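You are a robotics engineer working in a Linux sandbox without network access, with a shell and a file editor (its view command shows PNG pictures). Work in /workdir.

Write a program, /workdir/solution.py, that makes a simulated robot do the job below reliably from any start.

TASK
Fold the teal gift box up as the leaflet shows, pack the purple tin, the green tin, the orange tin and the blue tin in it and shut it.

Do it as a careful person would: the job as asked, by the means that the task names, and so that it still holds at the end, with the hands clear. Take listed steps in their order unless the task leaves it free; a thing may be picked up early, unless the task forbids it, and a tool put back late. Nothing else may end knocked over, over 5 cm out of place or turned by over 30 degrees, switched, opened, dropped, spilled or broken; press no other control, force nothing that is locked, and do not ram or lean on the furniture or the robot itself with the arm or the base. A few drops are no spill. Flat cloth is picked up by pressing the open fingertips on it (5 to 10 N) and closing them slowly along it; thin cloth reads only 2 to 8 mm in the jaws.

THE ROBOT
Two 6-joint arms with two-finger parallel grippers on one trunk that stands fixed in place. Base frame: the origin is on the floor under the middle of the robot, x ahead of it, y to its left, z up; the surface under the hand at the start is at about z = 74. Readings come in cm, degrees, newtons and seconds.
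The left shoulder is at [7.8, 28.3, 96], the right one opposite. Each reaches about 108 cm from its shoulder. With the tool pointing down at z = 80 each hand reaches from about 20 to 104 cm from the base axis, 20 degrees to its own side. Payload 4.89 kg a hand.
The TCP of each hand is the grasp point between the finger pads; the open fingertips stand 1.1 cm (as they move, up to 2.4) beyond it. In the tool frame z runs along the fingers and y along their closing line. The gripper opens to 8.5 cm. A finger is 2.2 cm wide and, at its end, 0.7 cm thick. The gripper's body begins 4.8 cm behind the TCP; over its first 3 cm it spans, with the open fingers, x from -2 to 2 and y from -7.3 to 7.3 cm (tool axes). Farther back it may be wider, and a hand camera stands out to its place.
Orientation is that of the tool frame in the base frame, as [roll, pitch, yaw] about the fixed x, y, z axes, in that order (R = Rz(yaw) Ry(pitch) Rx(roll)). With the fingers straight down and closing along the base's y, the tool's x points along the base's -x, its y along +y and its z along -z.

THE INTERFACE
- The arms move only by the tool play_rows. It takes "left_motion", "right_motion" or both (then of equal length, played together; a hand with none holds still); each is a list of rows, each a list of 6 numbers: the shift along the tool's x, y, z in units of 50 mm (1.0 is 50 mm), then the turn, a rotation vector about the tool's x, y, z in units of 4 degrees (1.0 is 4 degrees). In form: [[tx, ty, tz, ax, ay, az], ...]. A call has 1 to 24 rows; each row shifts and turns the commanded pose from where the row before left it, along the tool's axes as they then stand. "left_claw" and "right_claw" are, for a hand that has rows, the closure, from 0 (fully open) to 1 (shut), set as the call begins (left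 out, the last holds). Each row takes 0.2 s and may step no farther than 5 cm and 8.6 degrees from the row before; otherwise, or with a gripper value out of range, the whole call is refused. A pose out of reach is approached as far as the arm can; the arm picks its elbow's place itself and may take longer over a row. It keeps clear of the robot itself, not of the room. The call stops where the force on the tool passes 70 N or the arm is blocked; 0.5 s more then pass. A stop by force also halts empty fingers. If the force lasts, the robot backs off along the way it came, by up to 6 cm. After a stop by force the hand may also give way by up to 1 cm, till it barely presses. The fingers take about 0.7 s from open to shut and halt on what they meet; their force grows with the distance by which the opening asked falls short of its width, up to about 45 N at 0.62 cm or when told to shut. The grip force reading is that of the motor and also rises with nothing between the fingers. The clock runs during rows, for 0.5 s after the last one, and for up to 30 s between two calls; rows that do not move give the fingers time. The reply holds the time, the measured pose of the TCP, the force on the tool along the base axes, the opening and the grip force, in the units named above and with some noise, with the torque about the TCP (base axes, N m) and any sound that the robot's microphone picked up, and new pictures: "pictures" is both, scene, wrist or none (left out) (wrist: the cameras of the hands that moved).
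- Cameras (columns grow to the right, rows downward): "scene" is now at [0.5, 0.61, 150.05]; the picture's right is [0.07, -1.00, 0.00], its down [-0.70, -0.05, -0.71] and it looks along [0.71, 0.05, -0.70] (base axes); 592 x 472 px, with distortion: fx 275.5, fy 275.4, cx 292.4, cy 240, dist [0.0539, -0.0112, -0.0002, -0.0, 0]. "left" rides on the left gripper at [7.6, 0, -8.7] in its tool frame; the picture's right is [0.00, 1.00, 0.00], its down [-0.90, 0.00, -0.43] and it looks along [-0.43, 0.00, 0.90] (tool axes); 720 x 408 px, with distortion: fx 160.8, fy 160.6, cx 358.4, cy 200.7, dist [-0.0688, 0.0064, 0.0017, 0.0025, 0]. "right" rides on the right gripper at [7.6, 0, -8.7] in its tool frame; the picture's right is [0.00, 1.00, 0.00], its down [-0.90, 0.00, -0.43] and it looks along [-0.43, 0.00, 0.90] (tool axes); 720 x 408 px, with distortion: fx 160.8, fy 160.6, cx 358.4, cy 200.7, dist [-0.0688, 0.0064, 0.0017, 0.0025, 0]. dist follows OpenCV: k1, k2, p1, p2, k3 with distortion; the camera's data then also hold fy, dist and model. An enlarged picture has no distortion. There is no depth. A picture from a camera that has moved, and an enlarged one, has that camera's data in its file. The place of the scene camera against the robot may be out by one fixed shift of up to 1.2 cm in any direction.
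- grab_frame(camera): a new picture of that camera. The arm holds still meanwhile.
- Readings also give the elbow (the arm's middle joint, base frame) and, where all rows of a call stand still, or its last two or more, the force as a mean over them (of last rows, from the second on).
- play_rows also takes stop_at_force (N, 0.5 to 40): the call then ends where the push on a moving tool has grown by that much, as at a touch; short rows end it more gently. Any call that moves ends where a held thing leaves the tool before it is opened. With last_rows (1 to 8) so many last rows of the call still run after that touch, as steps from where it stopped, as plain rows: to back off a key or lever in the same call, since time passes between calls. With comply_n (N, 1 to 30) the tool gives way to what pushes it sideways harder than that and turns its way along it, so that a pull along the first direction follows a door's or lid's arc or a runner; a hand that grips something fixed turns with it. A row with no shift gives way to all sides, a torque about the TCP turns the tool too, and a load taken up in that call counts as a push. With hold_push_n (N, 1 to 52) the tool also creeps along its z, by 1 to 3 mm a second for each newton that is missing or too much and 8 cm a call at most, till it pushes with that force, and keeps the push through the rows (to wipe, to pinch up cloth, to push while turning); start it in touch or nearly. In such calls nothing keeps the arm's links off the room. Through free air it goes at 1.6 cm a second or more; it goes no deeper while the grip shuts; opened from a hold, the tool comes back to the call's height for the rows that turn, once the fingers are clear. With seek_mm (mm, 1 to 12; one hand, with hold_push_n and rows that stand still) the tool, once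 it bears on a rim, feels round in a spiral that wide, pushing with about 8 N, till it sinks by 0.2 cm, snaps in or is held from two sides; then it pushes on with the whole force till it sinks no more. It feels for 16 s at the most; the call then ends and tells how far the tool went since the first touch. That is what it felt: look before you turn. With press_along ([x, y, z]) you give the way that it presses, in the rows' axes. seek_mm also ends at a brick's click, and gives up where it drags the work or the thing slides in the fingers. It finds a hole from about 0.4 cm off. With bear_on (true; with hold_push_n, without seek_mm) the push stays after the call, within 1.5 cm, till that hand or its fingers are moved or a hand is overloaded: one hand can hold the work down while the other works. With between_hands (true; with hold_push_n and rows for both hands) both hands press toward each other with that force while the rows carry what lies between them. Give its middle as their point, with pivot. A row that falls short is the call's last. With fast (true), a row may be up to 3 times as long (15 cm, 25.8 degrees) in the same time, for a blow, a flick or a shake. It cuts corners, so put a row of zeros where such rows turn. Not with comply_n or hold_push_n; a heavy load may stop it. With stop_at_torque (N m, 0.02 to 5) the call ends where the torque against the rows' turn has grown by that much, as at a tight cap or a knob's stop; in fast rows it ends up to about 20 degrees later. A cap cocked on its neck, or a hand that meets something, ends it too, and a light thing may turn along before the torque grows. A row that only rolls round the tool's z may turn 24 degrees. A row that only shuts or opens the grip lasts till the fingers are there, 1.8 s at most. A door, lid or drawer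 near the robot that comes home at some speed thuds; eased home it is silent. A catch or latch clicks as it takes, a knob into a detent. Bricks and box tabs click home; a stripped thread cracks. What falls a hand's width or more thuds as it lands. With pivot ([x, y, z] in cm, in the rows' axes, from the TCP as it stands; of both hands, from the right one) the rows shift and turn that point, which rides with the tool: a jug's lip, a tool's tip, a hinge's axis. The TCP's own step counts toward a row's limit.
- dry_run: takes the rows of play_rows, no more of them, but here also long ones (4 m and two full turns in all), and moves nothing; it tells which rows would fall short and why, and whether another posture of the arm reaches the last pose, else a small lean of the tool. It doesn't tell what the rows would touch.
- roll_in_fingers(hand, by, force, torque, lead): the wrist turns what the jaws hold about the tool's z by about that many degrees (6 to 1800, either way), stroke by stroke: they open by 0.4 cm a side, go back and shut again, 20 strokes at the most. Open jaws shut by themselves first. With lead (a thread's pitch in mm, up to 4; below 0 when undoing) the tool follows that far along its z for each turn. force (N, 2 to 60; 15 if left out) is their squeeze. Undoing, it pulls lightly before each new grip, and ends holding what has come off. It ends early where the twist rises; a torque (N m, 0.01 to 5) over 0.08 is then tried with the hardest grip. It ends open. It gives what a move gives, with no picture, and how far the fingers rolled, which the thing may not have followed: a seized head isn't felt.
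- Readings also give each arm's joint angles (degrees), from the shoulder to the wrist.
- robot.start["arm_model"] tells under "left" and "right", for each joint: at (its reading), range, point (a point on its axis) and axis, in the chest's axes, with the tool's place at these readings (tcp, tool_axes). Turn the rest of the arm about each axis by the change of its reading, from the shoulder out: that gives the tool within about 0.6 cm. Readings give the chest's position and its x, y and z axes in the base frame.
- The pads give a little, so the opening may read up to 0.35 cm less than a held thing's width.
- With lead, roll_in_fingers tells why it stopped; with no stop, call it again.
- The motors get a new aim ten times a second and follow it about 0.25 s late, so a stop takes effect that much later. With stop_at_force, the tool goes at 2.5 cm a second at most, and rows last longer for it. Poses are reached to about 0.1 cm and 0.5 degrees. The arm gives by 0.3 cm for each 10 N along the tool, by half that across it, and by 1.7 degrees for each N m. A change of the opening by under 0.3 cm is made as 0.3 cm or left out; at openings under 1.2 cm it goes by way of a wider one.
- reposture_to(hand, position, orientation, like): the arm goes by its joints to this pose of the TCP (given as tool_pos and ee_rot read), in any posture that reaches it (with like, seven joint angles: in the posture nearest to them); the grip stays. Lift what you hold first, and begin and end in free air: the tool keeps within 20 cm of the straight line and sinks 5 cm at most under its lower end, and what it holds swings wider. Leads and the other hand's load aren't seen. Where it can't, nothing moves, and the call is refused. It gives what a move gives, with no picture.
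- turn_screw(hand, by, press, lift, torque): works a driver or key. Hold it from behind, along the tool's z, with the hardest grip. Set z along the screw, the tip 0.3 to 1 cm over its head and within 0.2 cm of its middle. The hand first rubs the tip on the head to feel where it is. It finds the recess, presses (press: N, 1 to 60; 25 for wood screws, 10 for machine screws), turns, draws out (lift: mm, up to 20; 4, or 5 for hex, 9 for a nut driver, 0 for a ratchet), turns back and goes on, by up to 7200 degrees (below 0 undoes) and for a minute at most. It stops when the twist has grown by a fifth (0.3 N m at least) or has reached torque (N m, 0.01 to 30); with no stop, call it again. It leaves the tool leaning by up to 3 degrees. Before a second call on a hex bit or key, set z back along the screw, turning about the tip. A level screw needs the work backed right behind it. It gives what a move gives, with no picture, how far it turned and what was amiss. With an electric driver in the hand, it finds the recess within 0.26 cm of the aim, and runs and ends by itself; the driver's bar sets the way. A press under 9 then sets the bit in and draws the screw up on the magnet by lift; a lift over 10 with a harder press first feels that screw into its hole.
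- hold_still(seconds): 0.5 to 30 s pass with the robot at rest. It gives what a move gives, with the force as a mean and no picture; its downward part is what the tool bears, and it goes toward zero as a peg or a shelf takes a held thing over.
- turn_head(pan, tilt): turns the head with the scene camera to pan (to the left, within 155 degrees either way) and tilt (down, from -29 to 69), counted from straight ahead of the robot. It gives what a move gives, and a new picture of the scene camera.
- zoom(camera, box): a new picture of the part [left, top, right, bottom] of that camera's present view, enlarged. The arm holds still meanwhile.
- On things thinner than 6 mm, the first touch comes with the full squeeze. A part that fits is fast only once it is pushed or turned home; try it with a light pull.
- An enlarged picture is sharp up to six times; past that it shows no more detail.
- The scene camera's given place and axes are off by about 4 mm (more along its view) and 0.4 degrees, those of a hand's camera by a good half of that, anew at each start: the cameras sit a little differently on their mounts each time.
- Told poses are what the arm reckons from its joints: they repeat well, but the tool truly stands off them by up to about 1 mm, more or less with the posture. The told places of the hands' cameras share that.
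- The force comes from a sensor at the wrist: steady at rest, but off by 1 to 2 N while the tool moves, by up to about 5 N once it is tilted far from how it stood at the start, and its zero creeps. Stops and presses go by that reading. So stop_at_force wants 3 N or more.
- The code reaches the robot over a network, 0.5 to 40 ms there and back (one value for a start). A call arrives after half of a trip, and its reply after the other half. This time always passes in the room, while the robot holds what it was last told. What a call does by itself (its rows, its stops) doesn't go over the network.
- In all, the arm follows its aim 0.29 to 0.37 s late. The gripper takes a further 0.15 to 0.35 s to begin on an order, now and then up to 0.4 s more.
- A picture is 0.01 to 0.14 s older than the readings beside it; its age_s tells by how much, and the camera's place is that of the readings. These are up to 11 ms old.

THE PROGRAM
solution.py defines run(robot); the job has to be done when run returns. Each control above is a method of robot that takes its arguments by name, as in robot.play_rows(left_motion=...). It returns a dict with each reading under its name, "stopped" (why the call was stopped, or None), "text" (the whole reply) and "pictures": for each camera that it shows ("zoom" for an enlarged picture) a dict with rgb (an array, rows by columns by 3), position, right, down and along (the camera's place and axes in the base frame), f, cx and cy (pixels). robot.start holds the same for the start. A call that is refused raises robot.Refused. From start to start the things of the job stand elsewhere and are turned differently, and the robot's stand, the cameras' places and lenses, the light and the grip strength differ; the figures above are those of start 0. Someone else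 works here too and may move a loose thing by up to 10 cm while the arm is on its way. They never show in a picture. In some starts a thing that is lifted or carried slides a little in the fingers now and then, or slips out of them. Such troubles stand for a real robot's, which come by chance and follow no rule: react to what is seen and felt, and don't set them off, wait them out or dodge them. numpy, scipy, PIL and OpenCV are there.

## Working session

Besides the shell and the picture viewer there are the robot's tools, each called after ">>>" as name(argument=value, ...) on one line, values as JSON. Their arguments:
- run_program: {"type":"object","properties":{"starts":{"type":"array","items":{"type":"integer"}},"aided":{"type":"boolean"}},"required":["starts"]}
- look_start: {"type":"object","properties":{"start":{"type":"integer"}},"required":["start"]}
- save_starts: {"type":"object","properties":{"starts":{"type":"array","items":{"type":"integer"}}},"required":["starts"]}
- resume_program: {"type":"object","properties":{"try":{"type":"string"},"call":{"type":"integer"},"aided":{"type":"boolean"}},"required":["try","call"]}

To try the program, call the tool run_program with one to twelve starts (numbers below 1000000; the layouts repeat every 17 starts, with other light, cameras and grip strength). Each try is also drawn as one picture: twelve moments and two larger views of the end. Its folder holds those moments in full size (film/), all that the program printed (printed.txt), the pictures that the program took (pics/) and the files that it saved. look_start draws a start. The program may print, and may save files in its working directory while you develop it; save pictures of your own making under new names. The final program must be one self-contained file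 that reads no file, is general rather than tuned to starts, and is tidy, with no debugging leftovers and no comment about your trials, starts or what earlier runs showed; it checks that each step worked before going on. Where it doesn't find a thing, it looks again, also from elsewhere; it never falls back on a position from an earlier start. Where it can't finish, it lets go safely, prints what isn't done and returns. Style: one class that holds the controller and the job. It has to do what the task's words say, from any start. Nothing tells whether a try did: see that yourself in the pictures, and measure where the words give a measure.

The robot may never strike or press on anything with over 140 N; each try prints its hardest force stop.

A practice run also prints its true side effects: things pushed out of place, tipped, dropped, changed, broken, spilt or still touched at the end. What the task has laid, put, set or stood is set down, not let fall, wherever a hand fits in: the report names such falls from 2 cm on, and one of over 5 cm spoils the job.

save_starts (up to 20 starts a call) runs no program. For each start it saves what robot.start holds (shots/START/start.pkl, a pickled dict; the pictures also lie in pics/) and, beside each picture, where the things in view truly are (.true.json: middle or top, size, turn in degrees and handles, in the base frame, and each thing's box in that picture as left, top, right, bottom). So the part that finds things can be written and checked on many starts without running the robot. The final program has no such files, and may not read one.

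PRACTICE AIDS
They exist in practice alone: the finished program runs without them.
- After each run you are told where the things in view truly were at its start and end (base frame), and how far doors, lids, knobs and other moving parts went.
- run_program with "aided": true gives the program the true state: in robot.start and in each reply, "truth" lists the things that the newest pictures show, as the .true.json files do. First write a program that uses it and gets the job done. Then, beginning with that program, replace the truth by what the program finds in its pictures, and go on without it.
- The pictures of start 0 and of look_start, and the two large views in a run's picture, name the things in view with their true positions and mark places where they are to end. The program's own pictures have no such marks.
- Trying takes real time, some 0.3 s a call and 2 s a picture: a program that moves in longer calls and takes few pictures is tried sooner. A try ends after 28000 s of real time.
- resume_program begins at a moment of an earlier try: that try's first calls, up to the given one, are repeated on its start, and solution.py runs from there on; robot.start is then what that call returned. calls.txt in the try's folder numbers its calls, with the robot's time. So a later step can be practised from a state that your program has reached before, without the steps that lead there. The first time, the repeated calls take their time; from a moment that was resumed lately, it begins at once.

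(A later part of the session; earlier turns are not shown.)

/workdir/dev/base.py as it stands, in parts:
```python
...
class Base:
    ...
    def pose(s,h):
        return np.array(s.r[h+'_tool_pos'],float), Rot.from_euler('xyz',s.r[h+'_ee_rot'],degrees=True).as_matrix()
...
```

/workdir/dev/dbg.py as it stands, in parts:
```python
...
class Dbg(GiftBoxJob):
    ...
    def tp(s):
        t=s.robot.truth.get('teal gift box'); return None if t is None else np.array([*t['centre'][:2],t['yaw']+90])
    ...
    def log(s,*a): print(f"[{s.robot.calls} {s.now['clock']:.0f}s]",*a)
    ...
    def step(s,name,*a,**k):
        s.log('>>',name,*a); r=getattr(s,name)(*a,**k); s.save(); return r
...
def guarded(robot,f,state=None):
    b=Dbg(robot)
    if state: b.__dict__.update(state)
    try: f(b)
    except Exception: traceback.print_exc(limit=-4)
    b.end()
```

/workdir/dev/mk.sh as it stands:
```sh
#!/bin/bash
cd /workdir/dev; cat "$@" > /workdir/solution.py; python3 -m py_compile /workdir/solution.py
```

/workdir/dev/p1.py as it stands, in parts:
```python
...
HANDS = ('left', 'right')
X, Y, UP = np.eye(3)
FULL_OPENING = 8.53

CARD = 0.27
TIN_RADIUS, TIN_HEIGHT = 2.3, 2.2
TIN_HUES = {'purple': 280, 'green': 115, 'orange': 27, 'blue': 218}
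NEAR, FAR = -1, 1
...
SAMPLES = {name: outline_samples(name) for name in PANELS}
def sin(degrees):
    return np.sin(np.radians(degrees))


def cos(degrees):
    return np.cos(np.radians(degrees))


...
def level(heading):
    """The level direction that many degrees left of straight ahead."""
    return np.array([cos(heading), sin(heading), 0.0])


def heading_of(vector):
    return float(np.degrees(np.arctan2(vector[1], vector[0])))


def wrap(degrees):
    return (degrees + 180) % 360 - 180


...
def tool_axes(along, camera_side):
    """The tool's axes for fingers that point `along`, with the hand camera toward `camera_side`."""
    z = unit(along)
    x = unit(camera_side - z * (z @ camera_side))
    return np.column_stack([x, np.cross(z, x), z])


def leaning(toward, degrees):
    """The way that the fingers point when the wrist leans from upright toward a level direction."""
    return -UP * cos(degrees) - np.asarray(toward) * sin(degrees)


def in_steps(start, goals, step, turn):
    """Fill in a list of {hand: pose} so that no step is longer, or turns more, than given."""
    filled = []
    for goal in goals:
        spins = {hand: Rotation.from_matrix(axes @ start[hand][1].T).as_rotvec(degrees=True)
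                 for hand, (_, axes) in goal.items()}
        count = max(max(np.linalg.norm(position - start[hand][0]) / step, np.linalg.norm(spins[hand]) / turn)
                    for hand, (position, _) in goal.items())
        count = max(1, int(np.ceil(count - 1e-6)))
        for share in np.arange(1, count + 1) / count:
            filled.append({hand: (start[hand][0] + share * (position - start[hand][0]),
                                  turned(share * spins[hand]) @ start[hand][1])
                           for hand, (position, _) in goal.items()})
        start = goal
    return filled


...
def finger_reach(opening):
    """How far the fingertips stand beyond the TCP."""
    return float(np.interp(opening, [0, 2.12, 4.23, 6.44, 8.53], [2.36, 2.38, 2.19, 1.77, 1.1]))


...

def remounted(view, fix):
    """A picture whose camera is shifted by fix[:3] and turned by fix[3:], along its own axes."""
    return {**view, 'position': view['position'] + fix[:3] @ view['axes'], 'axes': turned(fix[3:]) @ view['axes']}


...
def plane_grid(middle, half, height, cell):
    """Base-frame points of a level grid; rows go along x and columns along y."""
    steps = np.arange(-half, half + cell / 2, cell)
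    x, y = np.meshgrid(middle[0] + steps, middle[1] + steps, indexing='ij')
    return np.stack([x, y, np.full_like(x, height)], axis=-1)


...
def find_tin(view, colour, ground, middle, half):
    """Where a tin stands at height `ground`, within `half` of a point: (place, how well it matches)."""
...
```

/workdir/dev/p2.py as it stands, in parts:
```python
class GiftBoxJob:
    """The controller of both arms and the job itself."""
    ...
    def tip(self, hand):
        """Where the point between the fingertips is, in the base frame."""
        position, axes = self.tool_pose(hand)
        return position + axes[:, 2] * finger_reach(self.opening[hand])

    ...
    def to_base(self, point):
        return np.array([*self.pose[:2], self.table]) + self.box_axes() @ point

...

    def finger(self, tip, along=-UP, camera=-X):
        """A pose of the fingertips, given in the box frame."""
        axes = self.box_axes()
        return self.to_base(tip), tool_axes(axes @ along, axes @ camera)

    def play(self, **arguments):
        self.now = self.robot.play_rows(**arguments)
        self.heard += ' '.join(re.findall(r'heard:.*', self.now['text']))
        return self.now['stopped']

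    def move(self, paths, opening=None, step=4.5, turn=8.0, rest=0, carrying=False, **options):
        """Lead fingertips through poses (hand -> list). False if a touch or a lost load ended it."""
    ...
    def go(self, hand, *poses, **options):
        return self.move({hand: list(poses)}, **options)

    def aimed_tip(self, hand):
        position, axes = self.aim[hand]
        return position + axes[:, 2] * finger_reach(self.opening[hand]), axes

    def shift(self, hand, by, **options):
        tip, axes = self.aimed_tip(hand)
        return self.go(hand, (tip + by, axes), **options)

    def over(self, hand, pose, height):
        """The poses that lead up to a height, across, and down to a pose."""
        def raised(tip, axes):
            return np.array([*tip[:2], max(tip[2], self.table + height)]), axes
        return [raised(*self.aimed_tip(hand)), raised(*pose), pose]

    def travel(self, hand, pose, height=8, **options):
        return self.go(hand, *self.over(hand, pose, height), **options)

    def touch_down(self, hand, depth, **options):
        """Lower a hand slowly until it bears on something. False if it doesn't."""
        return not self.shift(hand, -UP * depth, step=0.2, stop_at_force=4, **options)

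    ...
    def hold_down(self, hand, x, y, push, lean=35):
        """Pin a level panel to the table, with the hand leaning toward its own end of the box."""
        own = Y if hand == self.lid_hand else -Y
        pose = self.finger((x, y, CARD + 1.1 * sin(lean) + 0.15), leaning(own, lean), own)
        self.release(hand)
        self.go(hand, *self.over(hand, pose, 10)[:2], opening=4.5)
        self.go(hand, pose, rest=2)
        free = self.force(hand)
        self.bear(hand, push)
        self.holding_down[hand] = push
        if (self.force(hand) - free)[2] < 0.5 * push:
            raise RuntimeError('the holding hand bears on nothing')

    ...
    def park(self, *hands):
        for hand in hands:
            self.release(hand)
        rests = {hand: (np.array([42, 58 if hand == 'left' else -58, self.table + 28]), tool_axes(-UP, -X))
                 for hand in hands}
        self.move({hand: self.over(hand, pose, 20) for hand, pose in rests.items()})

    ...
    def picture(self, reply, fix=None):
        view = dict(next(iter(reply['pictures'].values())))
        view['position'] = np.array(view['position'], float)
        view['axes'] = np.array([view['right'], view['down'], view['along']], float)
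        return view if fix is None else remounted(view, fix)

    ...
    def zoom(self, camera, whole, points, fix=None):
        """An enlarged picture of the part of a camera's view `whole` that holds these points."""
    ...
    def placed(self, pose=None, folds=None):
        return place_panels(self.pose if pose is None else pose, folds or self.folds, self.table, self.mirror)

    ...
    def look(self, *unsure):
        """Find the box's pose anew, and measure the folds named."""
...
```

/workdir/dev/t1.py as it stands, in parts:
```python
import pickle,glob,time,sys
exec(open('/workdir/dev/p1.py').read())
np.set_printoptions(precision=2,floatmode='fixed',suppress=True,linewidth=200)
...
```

View /workdir/pics/tops.png

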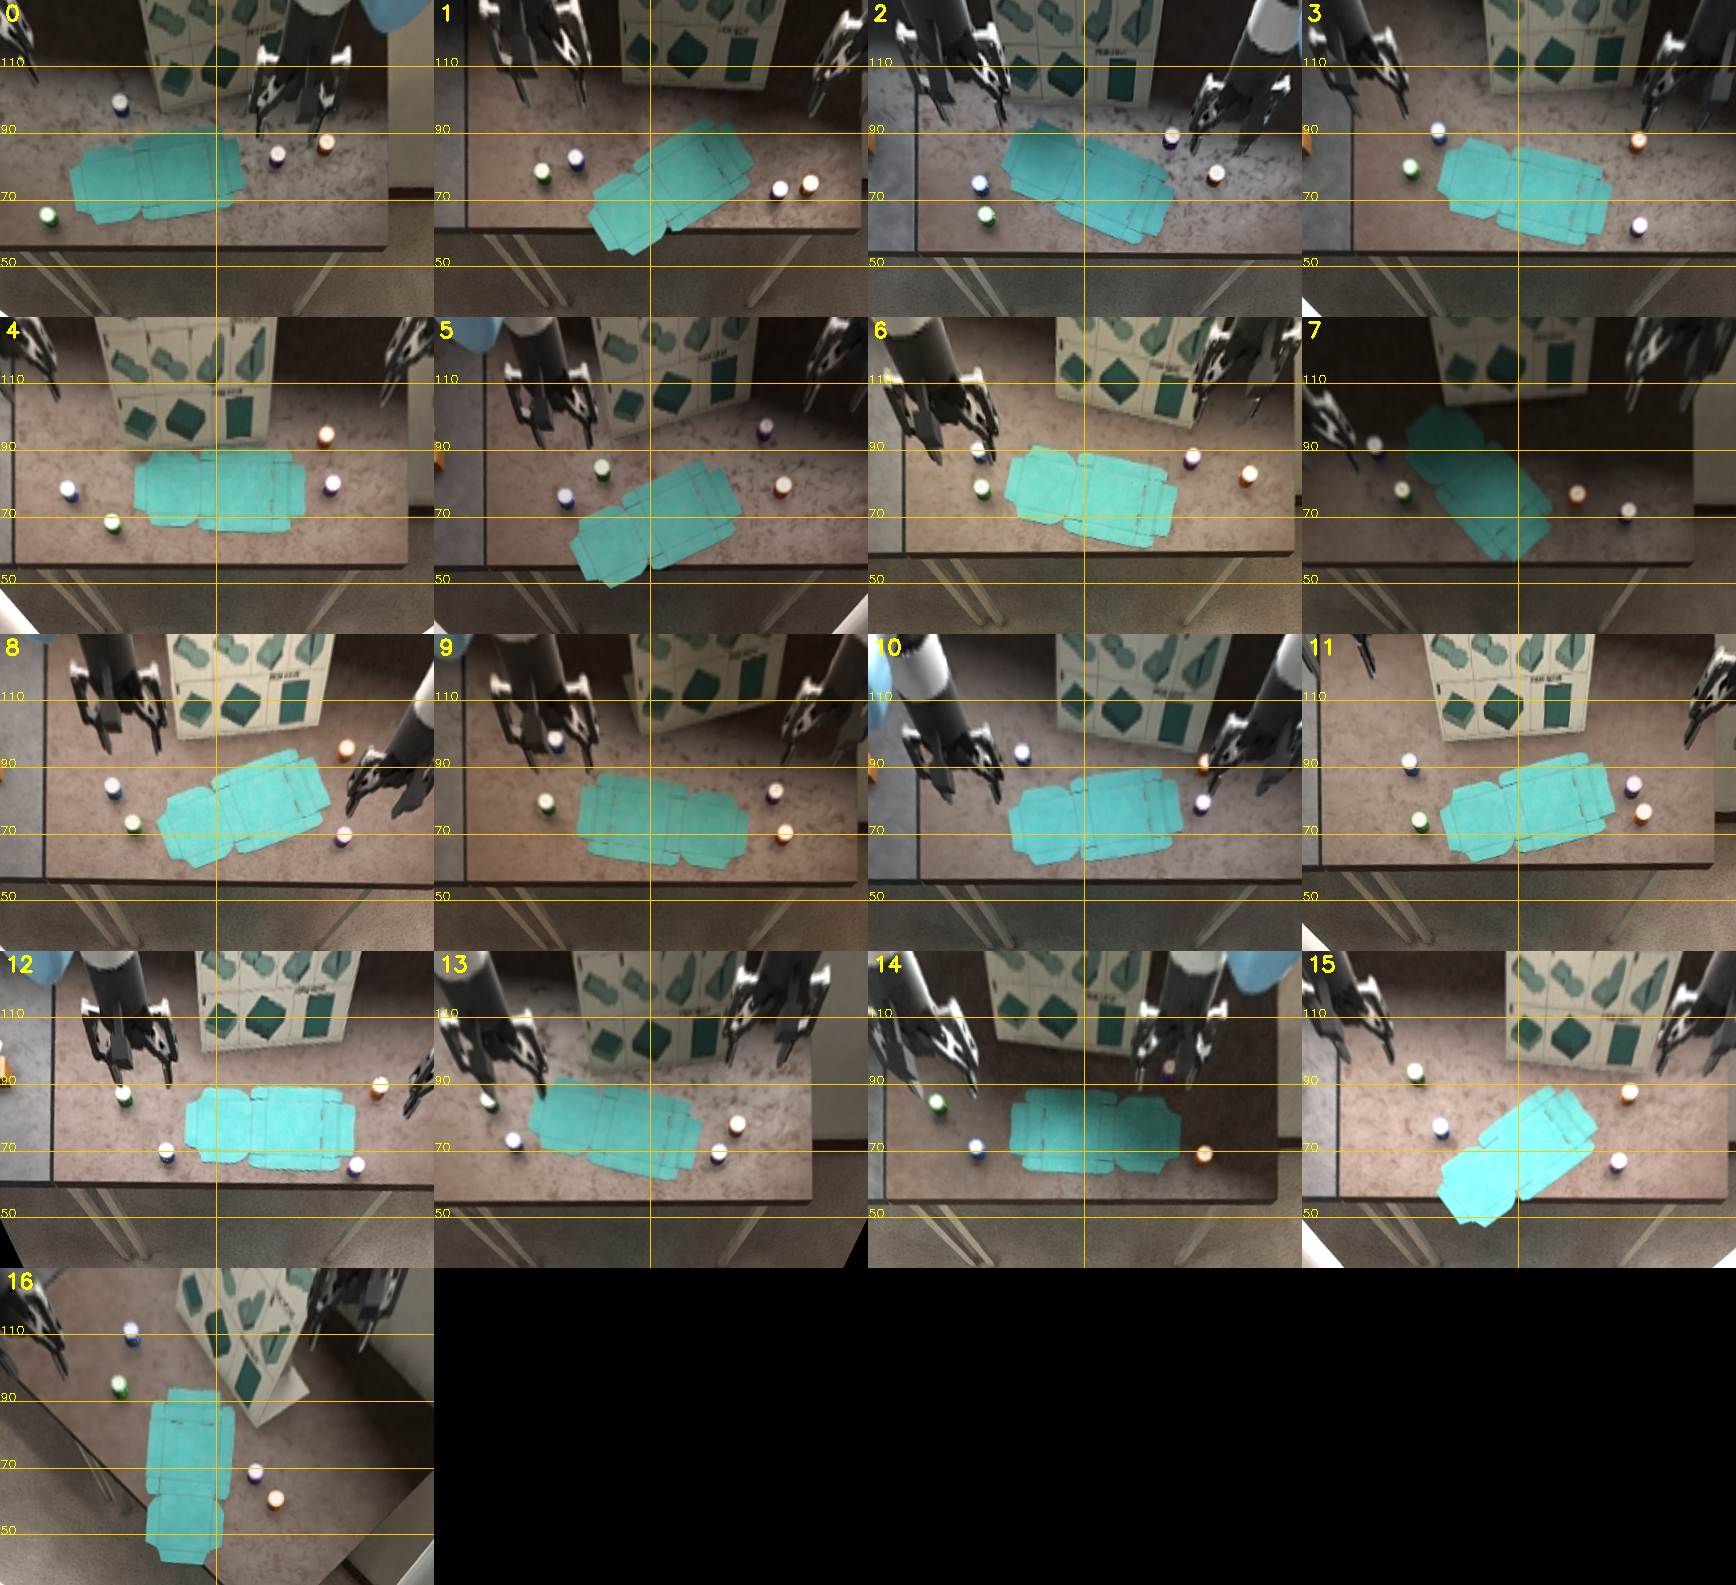

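View /workdir/pics/leaflet.png

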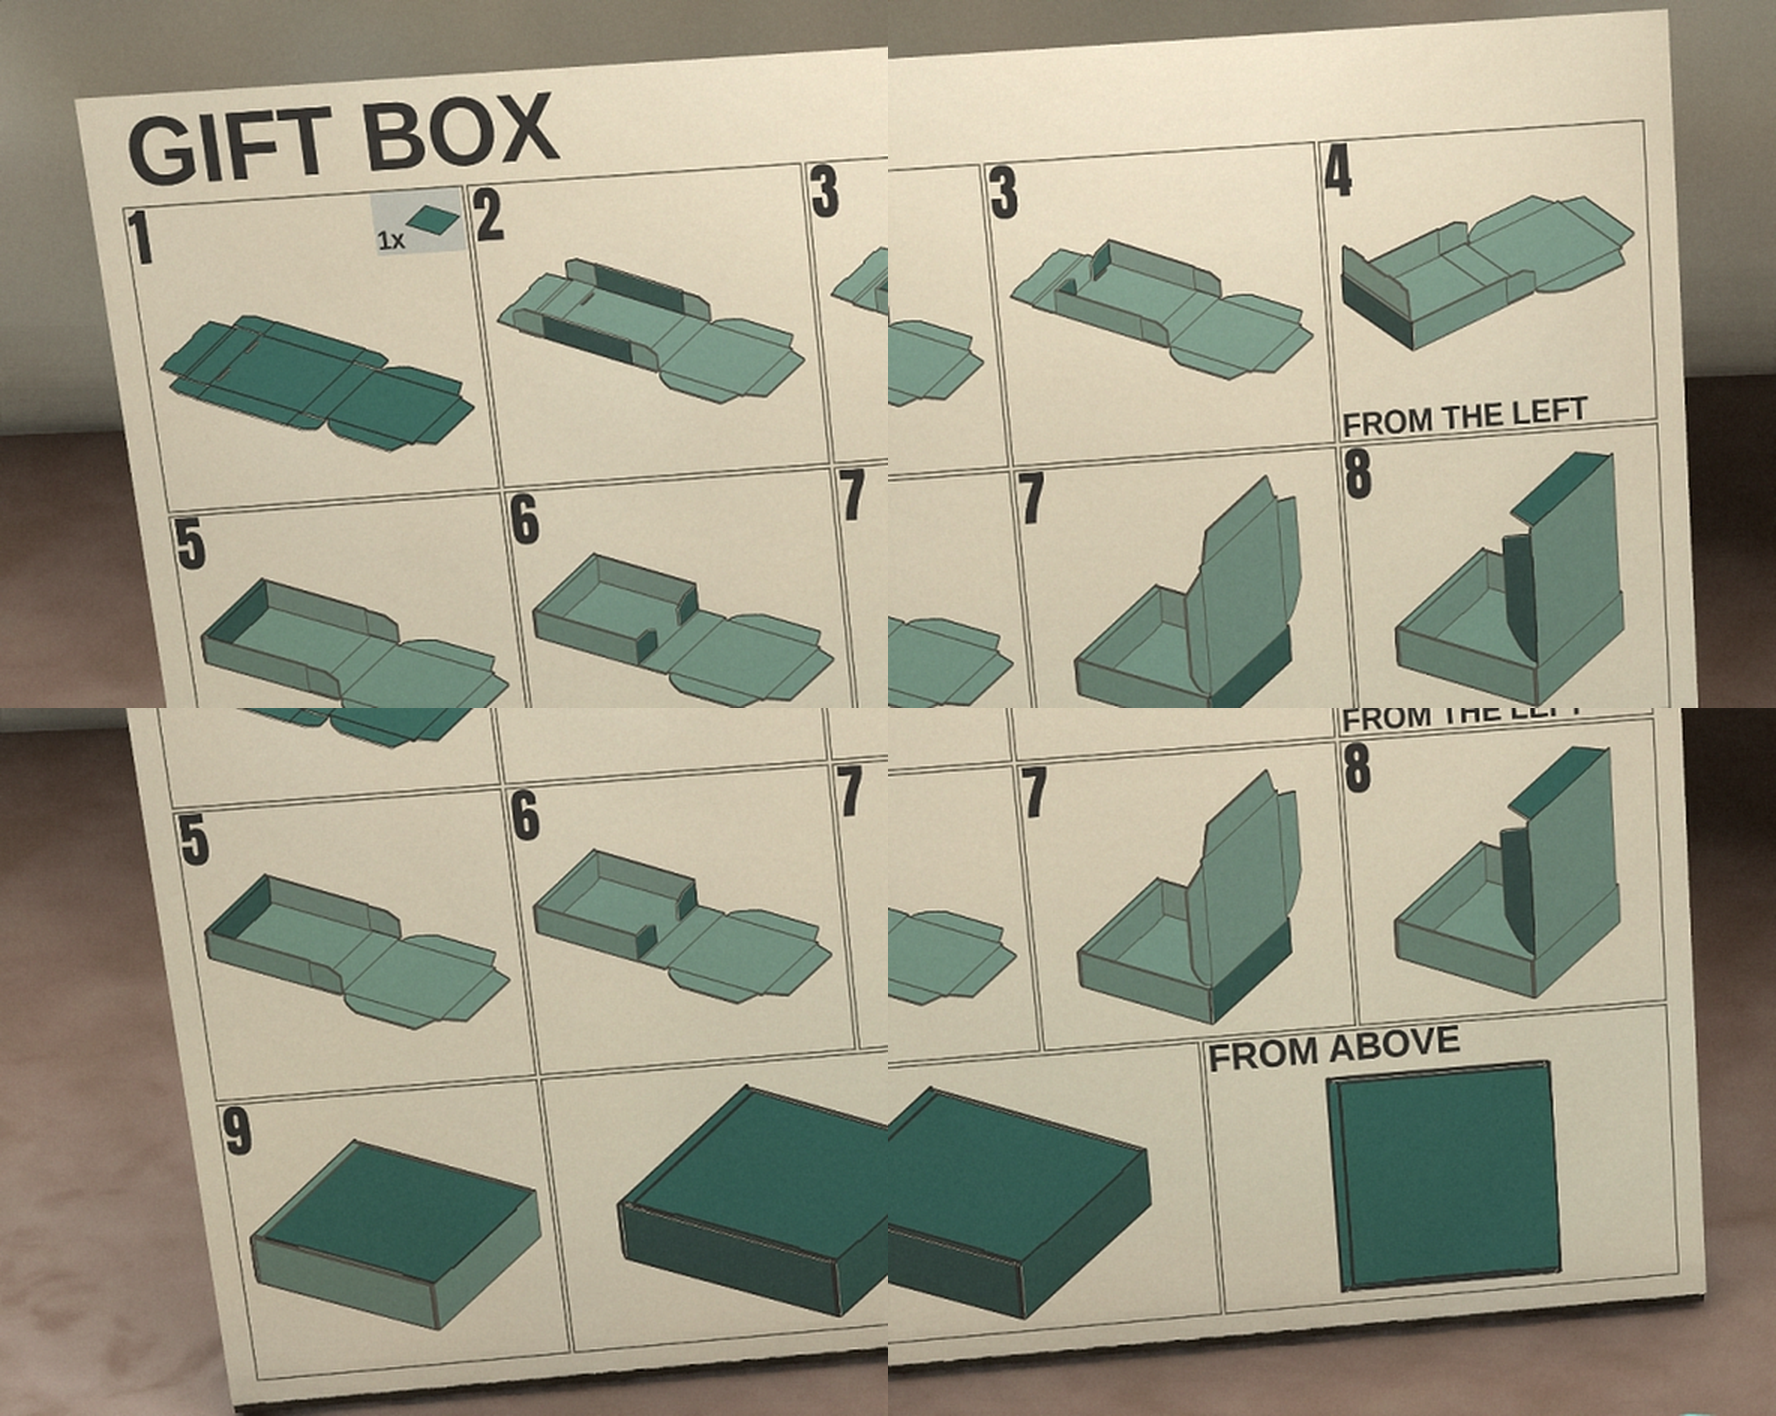

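```bash
cd /workdir/runs; for r in 033 034 035 036 037 038; do echo "== $r"; sed -n '/^def run/,$p' ${r}_start3/solution.py | cut -c1-200; cut -c1-150 ${r}_start3/printed.txt | tail -n 32; done; sed -n '/^def run/,$p' 048_start3/solution.py
```

```text
== 033
def run(robot):
    b=Fold2(robot); b.boxframe()
    b.ear('right',1,-1,top=140); b.ear('right',-1,-1,top=140)
    b.front(); b.show(b.W(0,-5,2),30)
  ear 30 24.3 [ 0.53  0.42 -0.25] 85.3
  ear 70 64.8 [0.35 0.05 0.36] 86.0
  ear 140 133.7 [-0.16 -0.49  0.04] 84.4
  rest: right side=83 left back ear=-1 left side=84 right back ear=-8 right front ear=76 [72.2, -8.5, 74.1] -13.0 0 89.2
  ear 30 26.9 [-1.80 -0.05 -0.29] 84.0
  ear 70 65.2 [-1.03 -0.05  0.14] 84.5
  ear 140 130.8 [-0.42 -0.45  0.76] 82.9
  rest: right side=83 left back ear=-1 left side=82 right back ear=-8 right front ear=76 left front ear=74 [72.2, -8.5, 74.1] -13.0 0 104.2
  crack (N5 Z6 u-0.13 z-0.02) (N17 Z9 u-0.31 z-0.01) -> N10.1 Z5.6 right side=83 left back ear=-1 left side=82 right back ear=-8 right front ear=76 wa
  cracked 1 6 10 | 82 83 74 76
  in [ -2.09 -19.63   7.67] -0 11 19 | 82 83 74 76
   (30, 40, 2.3) [ 1.06 -3.83  0.61] 14 30 33 | 82 83 74 76 [72.3, -8.4, 74.1] -13.0 0
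   (60, 28, 2.2) [-0.49 -3.05  1.66] 44 32 31 | 80 81 76 78 [72.3, -8.4, 74.1] -13.0 0
   (88, 15, 1.8) [ 0.18 -1.93  0.84] 74 25 23 | 78 79 85 86 [72.3, -8.4, 74.1] -13.0 0
   (90, 70, 1.3) [-0.12 -2.17  3.86] 92 34 30 | 78 79 98 99 [72.3, -8.4, 74.1] -13.0 0
== 034
def run(robot):
    b=Fold2(robot); b.boxframe()
    b.press()
now t=127 r tip=[-0.03 -6.63  6.26] F=[ 0.97 -1.84  3.93] w=0.0 oF=[-1.33  3.08 38.90] | inner wall=30 wall top=34 front wall=92 right front ear=99 le
  y-6.8 z5.6 [0.65 1.40 7.15] 88 38 32 | 78 79 94 93 []
  y-7.0 z5.0 [-0.20  3.12  9.42] 84 43 47 | 79 79 88 88 []
  y-7.1 z4.5 [-1.76  4.89 15.38] 84 43 52 | 80 80 88 88 []
  y-7.1 z4.0 [-4.40  3.25 25.54] 84 44 52 | 80 80 88 88 []
  y-7.1 z3.5 [-6.57  1.78 33.98] 81 66 35 | 84 84 88 88 []
  y-7.1 z3.0 [-7.02 -0.87 37.54] 78 93 14 | 90 90 89 89 []
now t=135 r tip=[ 0.05 -8.09  4.55] F=[-7.02 -0.87 37.54] w=0.0 oF=[ 1.26  2.55 39.30] | inner wall=14 wall top=93 front wall=78 right front ear=89 le
== 035
def run(robot):
    b=Fold2(robot); b.boxframe()
    b.roll2()
78 93 14 | 90 90 89 89
  w0 y-7.0 z5.1 0.0 28.2 [ 4.02  1.24 14.80] 88 97 31 | 90 90 89 89 []
  w1.7 y-6.796 z5.1 2.03 3.5 [ 6.06  0.89 10.80] 86 92 30 | 90 90 89 89 []
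  w3.4 y-6.592 z5.1 3.77 4.4 [2.26 5.76 8.40] 83 82 41 | 90 90 89 89 []
  w5.0 y-6.4 z5.1 4.99 1.1 [0.72 0.88 4.80] 83 81 43 | 90 90 89 89 []
  w5.0 y-6.4 z4.8 5.05 3.0 [1.41 4.12 5.10] 84 81 47 | 90 90 89 89 []
  w5.0 y-6.5 z4.4 5.13 5.5 [ 0.16  3.73 11.10] 84 79 54 | 90 90 89 89 []
  w4.3 y-6.5 z3.7 4.35 1.2 [0.97 2.89 6.30] 88 95 53 | 90 90 90 90 []
  w3.3 y-6.9 z2.9 3.36 3.4 [0.35 4.70 6.70] 88 97 61 | 90 90 90 90 []
  w2.3 y-7.2 z2.2 2.49 7.6 [-0.68 12.26 13.50] 88 96 62 | 90 90 90 90 []
  w1.5 y-7.5 z1.8 2.2 20.8 [-1.51  9.20 21.00] 88 96 62 | 90 90 90 90 []
2.2 [-2.10 12.46 18.69] 88 95 64 | 90 90 90 90 []
2.15 [-4.36 10.11 26.38] 88 94 66 | 90 90 90 90 []
2.12 [-6.19  9.03 33.12] 88 92 67 | 90 90 90 90 []
2.12 [-7.97  8.06 39.58] 88 92 69 | 90 90 90 90 []
3.48 [-2.08  3.71 14.88] 88 91 69 | 90 90 90 90 []
== 036
def run(robot):
    b=Fold2(robot); b.boxframe()
    b.roll3()
  w4.0 y-5.6 z2.2 4.09 3.6 [ 1.00  8.13 -4.30] 85 76 63 | 90 90 89 90 []
  w4.0 y-5.3 z0.9 4.0 1.3 [-0.11  2.01  1.67] 86 78 63 | 89 89 89 90 []
  w2.6 y-6.35 z0.9 2.75 4.0 [0.17 5.78 0.70] 87 74 82 | 88 88 89 90 []
  stopped: stopped in row 4 (right hand): the held thing left the tool; the commanded pose is now the measured one
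  w2.0 y-6.949999999999999 z0.99 2.03 1.0 [-0.13  4.56 -0.82] 88 79 88 | 88 88 90 90 []
  stopped: stopped in row 5 (right hand): the held thing left the tool; the commanded pose is now the measured one
  w1.5 y-7.449999999999999 z1.065 1.51 1.2 [ 1.03  4.11 -3.04] 89 73 98 | 88 88 90 90 []
  w1.0 y-7.949999999999999 z1.1400000000000001 1.28 8.1 [ 1.98  7.10 -0.46] 89 70 104 | 88 88 90 90 []
  w0.5 y-8.049999999999999 z1.215 0.93 14.2 [ 1.38 -1.43  0.25] 90 72 109 | 88 88 90 90 []
  w0 y-8.049999999999999 z1.29 0.93 14.0 [ 1.58 -6.96 -0.37] 90 72 108 | 88 88 90 90 []
0.93 [-0.16 -8.46  0.78] 90 72 108 | 88 88 90 90 []
0.93 [-1.97 -9.50  7.17] 90 72 108 | 88 88 90 90 []
4.23 [0.82 0.54 0.34] 90 75 104 | 88 88 90 90 []
== 037
def run(robot):
    b=Fold2(robot); b.boxframe()
    b.home()
4.2 [-2.47 -1.13 10.61] 90 81 98 | 89 89 90 nan ', tilt: [-1.4, 47.4]\nheard: click, click' clock: 180.0
3.6 [-5.34 -0.56 22.41] 91 85 94 | 89 89 91 nan ', tilt: [-1.4, 47.4]' clock: 181.4
3.0 [-8.01 -2.26 33.13] 91 90 90 | 89 89 91 nan ', tilt: [-1.4, 47.4]' clock: 182.9
2.5 [-10.60  -3.93  43.98] 91 92 87 | 89 89 91 nan ', tilt: [-1.4, 47.4]' clock: 184.2
5.5 [ 0.45 -0.30 -0.05] 89 92 87 | 90 90 90 nan ', tilt: [-1.4, 47.4]' clock: 186.4
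== 038
def run(robot):
    b=Fold2(robot); b.boxframe()
    b.unhold('left'); b.go('left',b.W(0,20,20),DOWN)
    b.hold('right',0,-1,-35,w=4.5,n=25,high=10)
    b.ear('left',-1,1,top=150); b.ear('left',1,1,top=150)
    b.go('left',b.W(10,30,15),DOWN)
    b.unhold('right'); b.hold('right',0,17.5,-30,w=4.5,n=40)
    b.wing(1); b.wing(-1); b.lidflap(); b.show(b.W(0,15,2),55)
  ear 70 65.9 [-0.38  1.36  0.10] 89.5
  ear 150 145.2 [0.18 3.51 0.80] 89.5
  rest: left back ear=83 left side=90 right side=90 right back ear=-8 inner wall=87 wall top=92 front wall=89 left front ear=90 [72.3, -8.5, 74.1] -13
  short: ['left hand out of reach, approached as far as the arm can: row 4 (row 4: joint 3 at its end (1 is at the shoulder); short by 2.6 cm and 3.0 
  short: ['left hand out of reach, approached as far as the arm can: row 1 (row 1: joint 3 at its end (1 is at the shoulder); short by 1.6 cm and 1.0 
  short: ['left hand out of reach, approached as far as the arm can: row 1 (row 1: joint 3 at its end (1 is at the shoulder); short by 1.8 cm and 1.0 
  ear 30 -7.9 [-0.24  0.15 -0.50] 89.5
  ear 70 35.9 [-7.76 16.30 41.16] 91.9
  ear 150 142.1 [-0.16 -0.30 -2.02] 91.8
  rest: left back ear=83 left side=90 right side=92 right back ear=81 inner wall=87 wall top=92 front wall=89 left front ear=90 [72.4, -8.6, 74.1] -14
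  stopped: stopped in row 3 (right hand): the held thing left the tool; the commanded pose is now the measured one
  crack (N3 Z4 u-0.29 z0.02) (N17 Z3 u-0.53 z0.01) (N21 Z5 u-0.65 z0.01) -> N10.8 Z3.1 left back ear=83 left side=89 right side=92 right back ear=81 i
  cracked 21.3
  top: 162.0 [ 2.99 -1.25  3.85]
  firm 174 165.8 [ 2.80 -0.95  3.70] 165.8
  firm 178 169.2 [ 0.37 -1.52  4.37] 169.2
  held 170.0 [ 0.36 -1.48  4.01]
  rest: 101.8 left back ear=83 left side=89 right side=92 right back ear=81 inner wall=87 wall top=92 front wall=89 left front ear=90 right lid wing=1
  crack (N3 Z4 u-0.11 z0.00) (N16 Z11 u-0.39 z0.01) (N17 Z8 u-0.57 z0.00) (N18 Z6 u-0.77 z0.01) (N20 Z8 u-0.83 z0.00) -> N14.2 Z3.7 left back ear=83 l
  cracked 17.5
  top: 157.6 [-0.37 -1.28  5.89]
  firm 174 162.9 [-0.00 -1.32  5.47] 162.9
  firm 178 166.6 [-0.04 -1.47  5.43] 166.6
  held 167.3 [ 0.17 -1.39  5.03]
  rest: 100.1 left back ear=83 left side=89 right side=92 right back ear=81 inner wall=87 wall top=92 front wall=89 left front ear=90 left lid wing=10
  crack (N10 Z2 u0.00 z0.03) (N21 Z6 u-0.15 z0.02) -> N12.0 Z6.9 left back ear=83 left side=89 right side=92 right back ear=81 inner wall=87 wall top=
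  cracked 21.4
  top: 161.8 [0.23 0.88 3.69]
  firm 174 166.2 [ 0.49 -0.51  3.95] 166.2
  firm 178 170.2 [-0.34 -0.81  3.63] 170.2
  held 170.8 [-0.17 -0.78  3.29]
  rest: 102.3 left back ear=83 left side=89 right side=92 right back ear=81 inner wall=87 wall top=92 front wall=89 left front ear=90 left lid wing=10
def run(robot):
    b=Fold2(robot); b.boxframe()
    b.flap(b.K,b.W(0,29.25,.135),b.D(0,1,0),3.35,b.D(-1,0,0),100,0,'lid flap',N=21,cam2=b.D(0,1,0))
    b.unhold('right'); b.hold('right',2,0,-35,w=4.5,n=30,high=10); b.raiselid()
    b.unhold('right'); b.close()
```

```bash
cd /workdir/dev; python3 - <<'E'
s=open('p1.py').read()
if 'def blank_clearance' not in s:
    s=s.replace('''def remounted(view, fix):''','''def blank_clearance(pose, point):
    """How far a point lies outside the flat blank."""
    flat = np.array([(point[:2] - pose[:2]) @ level(pose[2] + way)[:2] for way in (-90, 0)] + [0])
    return min(((flat - points) * normals).sum(axis=1).max() for points, normals, _ in SAMPLES.values())


def slope(out, angle):
    """For a panel raised by an angle: the way from its hinge to its edge, and the way that its back faces."""
    return out * cos(angle) + UP * sin(angle), out * sin(angle) - UP * cos(angle)


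def beside(hinge, out, angle, length, overlap=1.2):
    """Where shut, upright fingertips stand to hold a panel at an angle with their narrow side."""
    along, behind = slope(out, angle)
    touch = along * length - UP * overlap if angle <= 90 else along * (length - overlap)
    return hinge + touch + behind * CARD / 2 + out * PAD_HALF_WIDTH


def remounted(view, fix):''')
    s=s.replace("FULL_OPENING = 8.53\n","FULL_OPENING, PAD_HALF_WIDTH, PAD_THICKNESS = 8.53, 1.1, 0.7\nARM_STIFFNESS = 21.0\nSHOULDERS = {'left': np.array([6.0, 42.0, 0.0]), 'right': np.array([6.0, -42.0, 0.0])}\n")
    open('p1.py','w').write(s)
s=open('p2.py').read()
s=s.replace('''        """The poses that lead up to a height, across, and down to a pose."""
        def raised(tip, axes):
            return np.array([*tip[:2], max(tip[2], self.table + height)]), axes
        return [raised(*self.aimed_tip(hand)), raised(*pose), pose]
''','''        """The poses that lead up to a height, across (clear of the back of the table), and down to a pose."""
        def raised(tip, axes):
            return np.array([*tip[:2], max(tip[2], self.table + height)]), axes

        def drawn_in(tip, axes):
            return tip - (max(0, self.depth(tip) - 30) * self.edge[0] if self.edge else 0), axes

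        start, end = raised(*self.aimed_tip(hand)), raised(*pose)
        return [start, drawn_in(*start), drawn_in(*end), end, pose]
''')
s=s.replace("*self.over(hand, pose, 10)[:2]","*self.over(hand, pose, 10)[:-1]")
s=s.replace('''    def finger(self, tip''','''    def depth(self, point):
        """How far behind the table's edge a point lies."""
        return point[:2] @ self.edge[0][:2] - self.edge[1]

    def finger(self, tip''')
s=s.replace('''    def play(self''','''    def own_end(self, hand):
        return Y if hand == self.lid_hand else -Y

    def play(self''')
s=s.replace("own = Y if hand == self.lid_hand else -Y\n","own = self.own_end(hand)\n")
open('p2.py','w').write(s)
s=open('p1.py').read()
s=s.replace("count = max(1, int(np.ceil(count - 1e-6)))\n        for share","count = max(1, int(np.ceil(count - 1e-6)))\n        for share")
open('p1.py','w').write(s)
E
cat > p3.py <<'E'

    # ---------------------------------------------------------------- tins

    def close_up(self, camera, middle, half):
        """An enlarged picture of a square of the table."""
        corners = plane_grid(middle, half, self.table, half).reshape(-1, 3)
        if camera == 'scene':
            return self.zoom(camera, self.scene, corners, self.scene_fix)
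        return self.zoom(camera, self.picture(self.robot.grab_frame(camera=camera)), corners)

    def look_for_tin(self, colour):
        """Find a tin: where it last stood, else all over the table, at last with the hands' cameras."""
        along = np.cross(UP, self.edge[0])
        middle = self.to_base((0, 8, 0))
        middle += self.edge[0] * (21 - self.depth(middle))
        looks = [('scene', self.tins[colour], 14)] if colour in self.tins else []
        looks += [('scene', middle + along * side, 25) for side in (32, -32, 0, 60, -60)]
        looks += [('left' if side > 0 else 'right', middle + along * side, 20) for side in (10, -10, 35, -35)]
        best, best_score = None, 0.25
        for camera, spot, half in looks:
            if camera != 'scene':
                if best is not None:
                    break
                self.travel(camera, (spot - 8 * self.edge[0] + 24 * UP, tool_axes(-UP, -X)), 20)
            place, score = find_tin(self.close_up(camera, spot, half), colour, self.table, spot, half)
            if camera != 'scene':
                self.park(camera)
            if score > best_score and 0 < self.depth(place) < 55:
                best, best_score = place, score
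            if best_score > 0.45:
                break
        if best is None:
            raise RuntimeError(f"the {colour} tin isn't seen")
        self.tins[colour] = best
        return best

    def grip_axes(self, hand, colour, place, lean):
        """The turn of a hand at a tin's place that keeps it clearest of the box and the other tins."""
        rim = [TIN_RADIUS * level(heading) + TIN_HEIGHT * UP for heading in range(0, 360, 30)]
        things = np.concatenate([SAMPLES[name][0] @ matrix.T + offset for name, (matrix, offset) in self.placed().items()]
                                + [other + rim for key, other in self.tins.items() if key != colour])
        home = heading_of(SHOULDERS[hand] - place)

        def rating(turn):
            side = level(home + turn)
            axes = tool_axes(leaning(side, lean), side)
            gaps = [2.5]
            for *part, radius in HAND_SHAPE:
                middle = place + axes @ part
                high = things[things[:, 2] > middle[2] - radius]
                gaps.extend(np.linalg.norm((high - middle)[:, :2], axis=1) - radius)
            return min(gaps) - abs(turn) / 100, turn, axes

        widest = 90 if np.linalg.norm((SHOULDERS[hand] - place)[:2]) < 90 else 45
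        return max(map(rating, range(-widest, widest + 1, 15)))[2]

    def holds_tin(self, hand):
        return abs(self.now[f'{hand}_width'] - 2 * TIN_RADIUS) < 0.4

    def pick_tin(self, colour):
        """Grip a tin and raise it a little. Gives the hand and its lean, or None if the tin wasn't caught."""
        place = self.look_for_tin(colour)
        hand = 'left' if place[1] > 0 else 'right'
        lean = 15 if np.linalg.norm((SHOULDERS[hand] - place)[:2]) < 95 else 35
        for _ in range(3):
            axes = self.grip_axes(hand, colour, place, lean)
            self.travel(hand, (on_tin(place, axes) + 7 * UP, axes), 16 if place is self.tins[colour] else 7, opening=7)
            seen, score = find_tin(self.close_up(hand, place, 9), colour, self.table, place, 9)
            if score < 0.25:
                break
            moved, place = np.linalg.norm(seen - place), seen
            if moved > 1.5:
                continue
            self.tins[colour] = place
            grip = on_tin(place, axes)
            wide = grip - axes[:, 2] * (finger_reach(4.1) - finger_reach(7))
            self.go(hand, (wide + 3 * UP, axes))
            if self.go(hand, (wide, axes), stop_at_force=12):
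                self.go(hand, (grip, axes), opening=4.1, rest=4)
                if self.holds_tin(hand) and self.shift(hand, 1.5 * UP, carrying=True) and self.holds_tin(hand):
                    return hand, lean
                self.shift(hand, 0, opening=7, rest=3)
            break
        self.park(hand)
        return None

    def set_tin_down(self, hand, place, axes):
        """Lower a held tin until it stands, and let go. False if it is lost, or finds nothing to stand on."""
        above = on_tin(place, axes) + 1.2 * UP
        if not (self.go(hand, (above, axes), carrying=True, rest=1) and self.holds_tin(hand)):
            return False
        if not (self.touch_down(hand, 2.2, carrying=True) and self.holds_tin(hand)):
            return False
        self.shift(hand, 0, opening=5.6, rest=4)
        self.shift(hand, 6 * UP, step=2)
        return True

    def in_the_way(self, point):
        """Whether a tin there would hinder sliding the blank to its working place, or folding it."""
        way = self.way_to_go()
        return (blank_clearance(self.pose + way, point) < 6.3
                or min(blank_clearance(self.pose + share * way, point) for share in np.arange(0.2, 1, 0.1)) < 3.5)

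    def free_spots(self, hand, colour):
        """Places on the table, out of the way, where a hand can stand a tin; the best come first."""
        goal = self.pose + self.way_to_go()
        spots = [np.array([*goal[:2], self.table]) + self.edge[0] * x + level(goal[2]) * y
                 for x in range(-6, 15, 2) for y in range(-44, 58, 2)]
        spots = [spot for spot in spots if np.linalg.norm((spot - SHOULDERS[hand])[:2]) < 88
                 and all(np.linalg.norm(spot - other) > 8.5 for key, other in self.tins.items() if key != colour)
                 and blank_clearance(self.pose, spot) > 6 and blank_clearance(goal, spot) > 7.5
                 and not self.in_the_way(spot)]
        middle = np.array([*goal[:2], self.table]) + 7 * level(goal[2])
        return sorted(spots, key=lambda spot: np.linalg.norm(spot - self.tins[colour])
                      + 2 * abs((spot - middle) @ level(goal[2])))

    def set_aside(self, hand, colour, lean):
        """Stand a held tin on a free spot."""
        spots = self.free_spots(hand, colour)
        while spots and self.holds_tin(hand):
            spot = spots[0]
            axes = self.grip_axes(hand, colour, spot, lean)
            self.tins[colour] = spot
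            if (self.travel(hand, (on_tin(spot, axes) + 3.5 * UP, axes), 4, carrying=True)
                    and self.set_tin_down(hand, spot, axes)):
                break
            spots = [other for other in spots if np.linalg.norm(other - spot) > 10]
        else:
            if self.holds_tin(hand):
                raise RuntimeError(f'there is no room for the {colour} tin')
        self.park(hand)

    def clear_the_way(self):
        """Set aside the tins that stand too near the blank's path or its working place."""
        for _ in range(12):
            hindering = [colour for colour in TIN_HUES if self.in_the_way(self.look_for_tin(colour))]
            if not hindering:
                return
            for colour in hindering:
                held = self.pick_tin(colour)
                if held:
                    self.set_aside(held[0], colour, held[1])
        raise RuntimeError("the tins can't be cleared away from the blank")

    # ---------------------------------------------------------------- sliding the blank

    def way_to_go(self):
        """From the box's pose to the one at which both hands reach all of it: along the table's edge."""
        inward, offset = self.edge
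        y = -7.0 * self.mirror
        goal = [(offset + 14.5 - inward[1] * y) / inward[0], y, heading_of(self.mirror * np.cross(UP, inward))]
        way = goal - self.pose
        return np.array([*way[:2], wrap(way[2])])

    def slide_blank(self):
        """Slide the blank to its working place under two fingertips."""
        for _ in range(12):
            way, start = self.way_to_go(), self.pose
            if np.linalg.norm(way[:2]) < 0.8 and abs(way[2]) < 2:
                return
            across = min((-5, 0, 5), key=lambda x: abs(self.depth(self.to_base((x, 22, 0))) - 14.5))
            spots = {self.front_hand: (0, -5), self.lid_hand: (across, 22)}

            def fingers(share, z):
                self.pose = start + share * way
                return {hand: self.finger((*spot, z), leaning(self.own_end(hand), 15)) for hand, spot in spots.items()}

            def path(*stages):
                poses = [fingers(*stage) for stage in stages]
                return {hand: [pose[hand] for pose in poses] for hand in spots}

            self.move({hand: self.over(hand, pose, 8) for hand, pose in fingers(0, 1.2).items()}, opening=0)
            pressing = CARD + 0.2 - self.slide_push / ARM_STIFFNESS
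            self.move(path((0, pressing)), step=0.6, rest=2)
            self.move(path(*[(share, pressing) for share in np.linspace(0.1, 1, 10)]), step=1.0, turn=2, rest=2)
            self.move(path((1, 3)), step=1.5)
            self.park(*HANDS)
            self.look()
        raise RuntimeError("the blank doesn't slide to its working place")
    slide_push = 18
E
python3 - <<'E'
s=open('/workdir/dev/p1.py').read()
if 'HAND_SHAPE' not in s:
    s=s.replace("\n\nCARD = 0.27","""
# Balls (x, y, z from the fingertips in tool axes, radius) that hold a hand opened for a tin.
HAND_SHAPE = [(0, 4.1, -1, 1.3), (0, -4.1, -1, 1.3), (0, 5.3, -8, 2.2), (0, -5.3, -8, 2.2),
              (0, 0, -14, 5), (7.6, 0, -11.5, 3.5)]

CARD = 0.27""")
    s=s.replace('''def remounted(view, fix):''','''def on_tin(place, axes):
    """Where the fingertips stand to grip a tin at a place."""
    return place + 1.3 * UP + 0.7 * axes[:, 2]


def remounted(view, fix):''')
    open('/workdir/dev/p1.py','w').write(s)
E
cat > r.py <<'E'
def run(robot):
    def f(b):
        b.verbose=('slide_blank',)
        b.step('survey'); b.log('table',b.table,'edge',heading_of(b.edge[0]),b.edge[1],'pose',b.pose,'err',wrap(b.pose-b.tp()),'fix',b.scene_fix,'mirror',b.mirror)
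        b.step('clear_the_way'); b.log({k:(v[:2],v[:2]-b.robot.truth[k+' tin']['centre'][:2]) for k,v in b.tins.items()})
        b.step('slide_blank')
    guarded(robot,f)
E
cat >> dbg.py <<'E'
def _pick(s,c):
    r=GiftBoxJob.pick_tin(s,c); s.log('pick',c,s.tins[c][:2],r,r and s.now[r[0]+'_width']); return r
Dbg.pick_tin=_pick
E
./mk.sh p1.py p2.py p3.py dbg.py r.py
```

```text
(no output)
```

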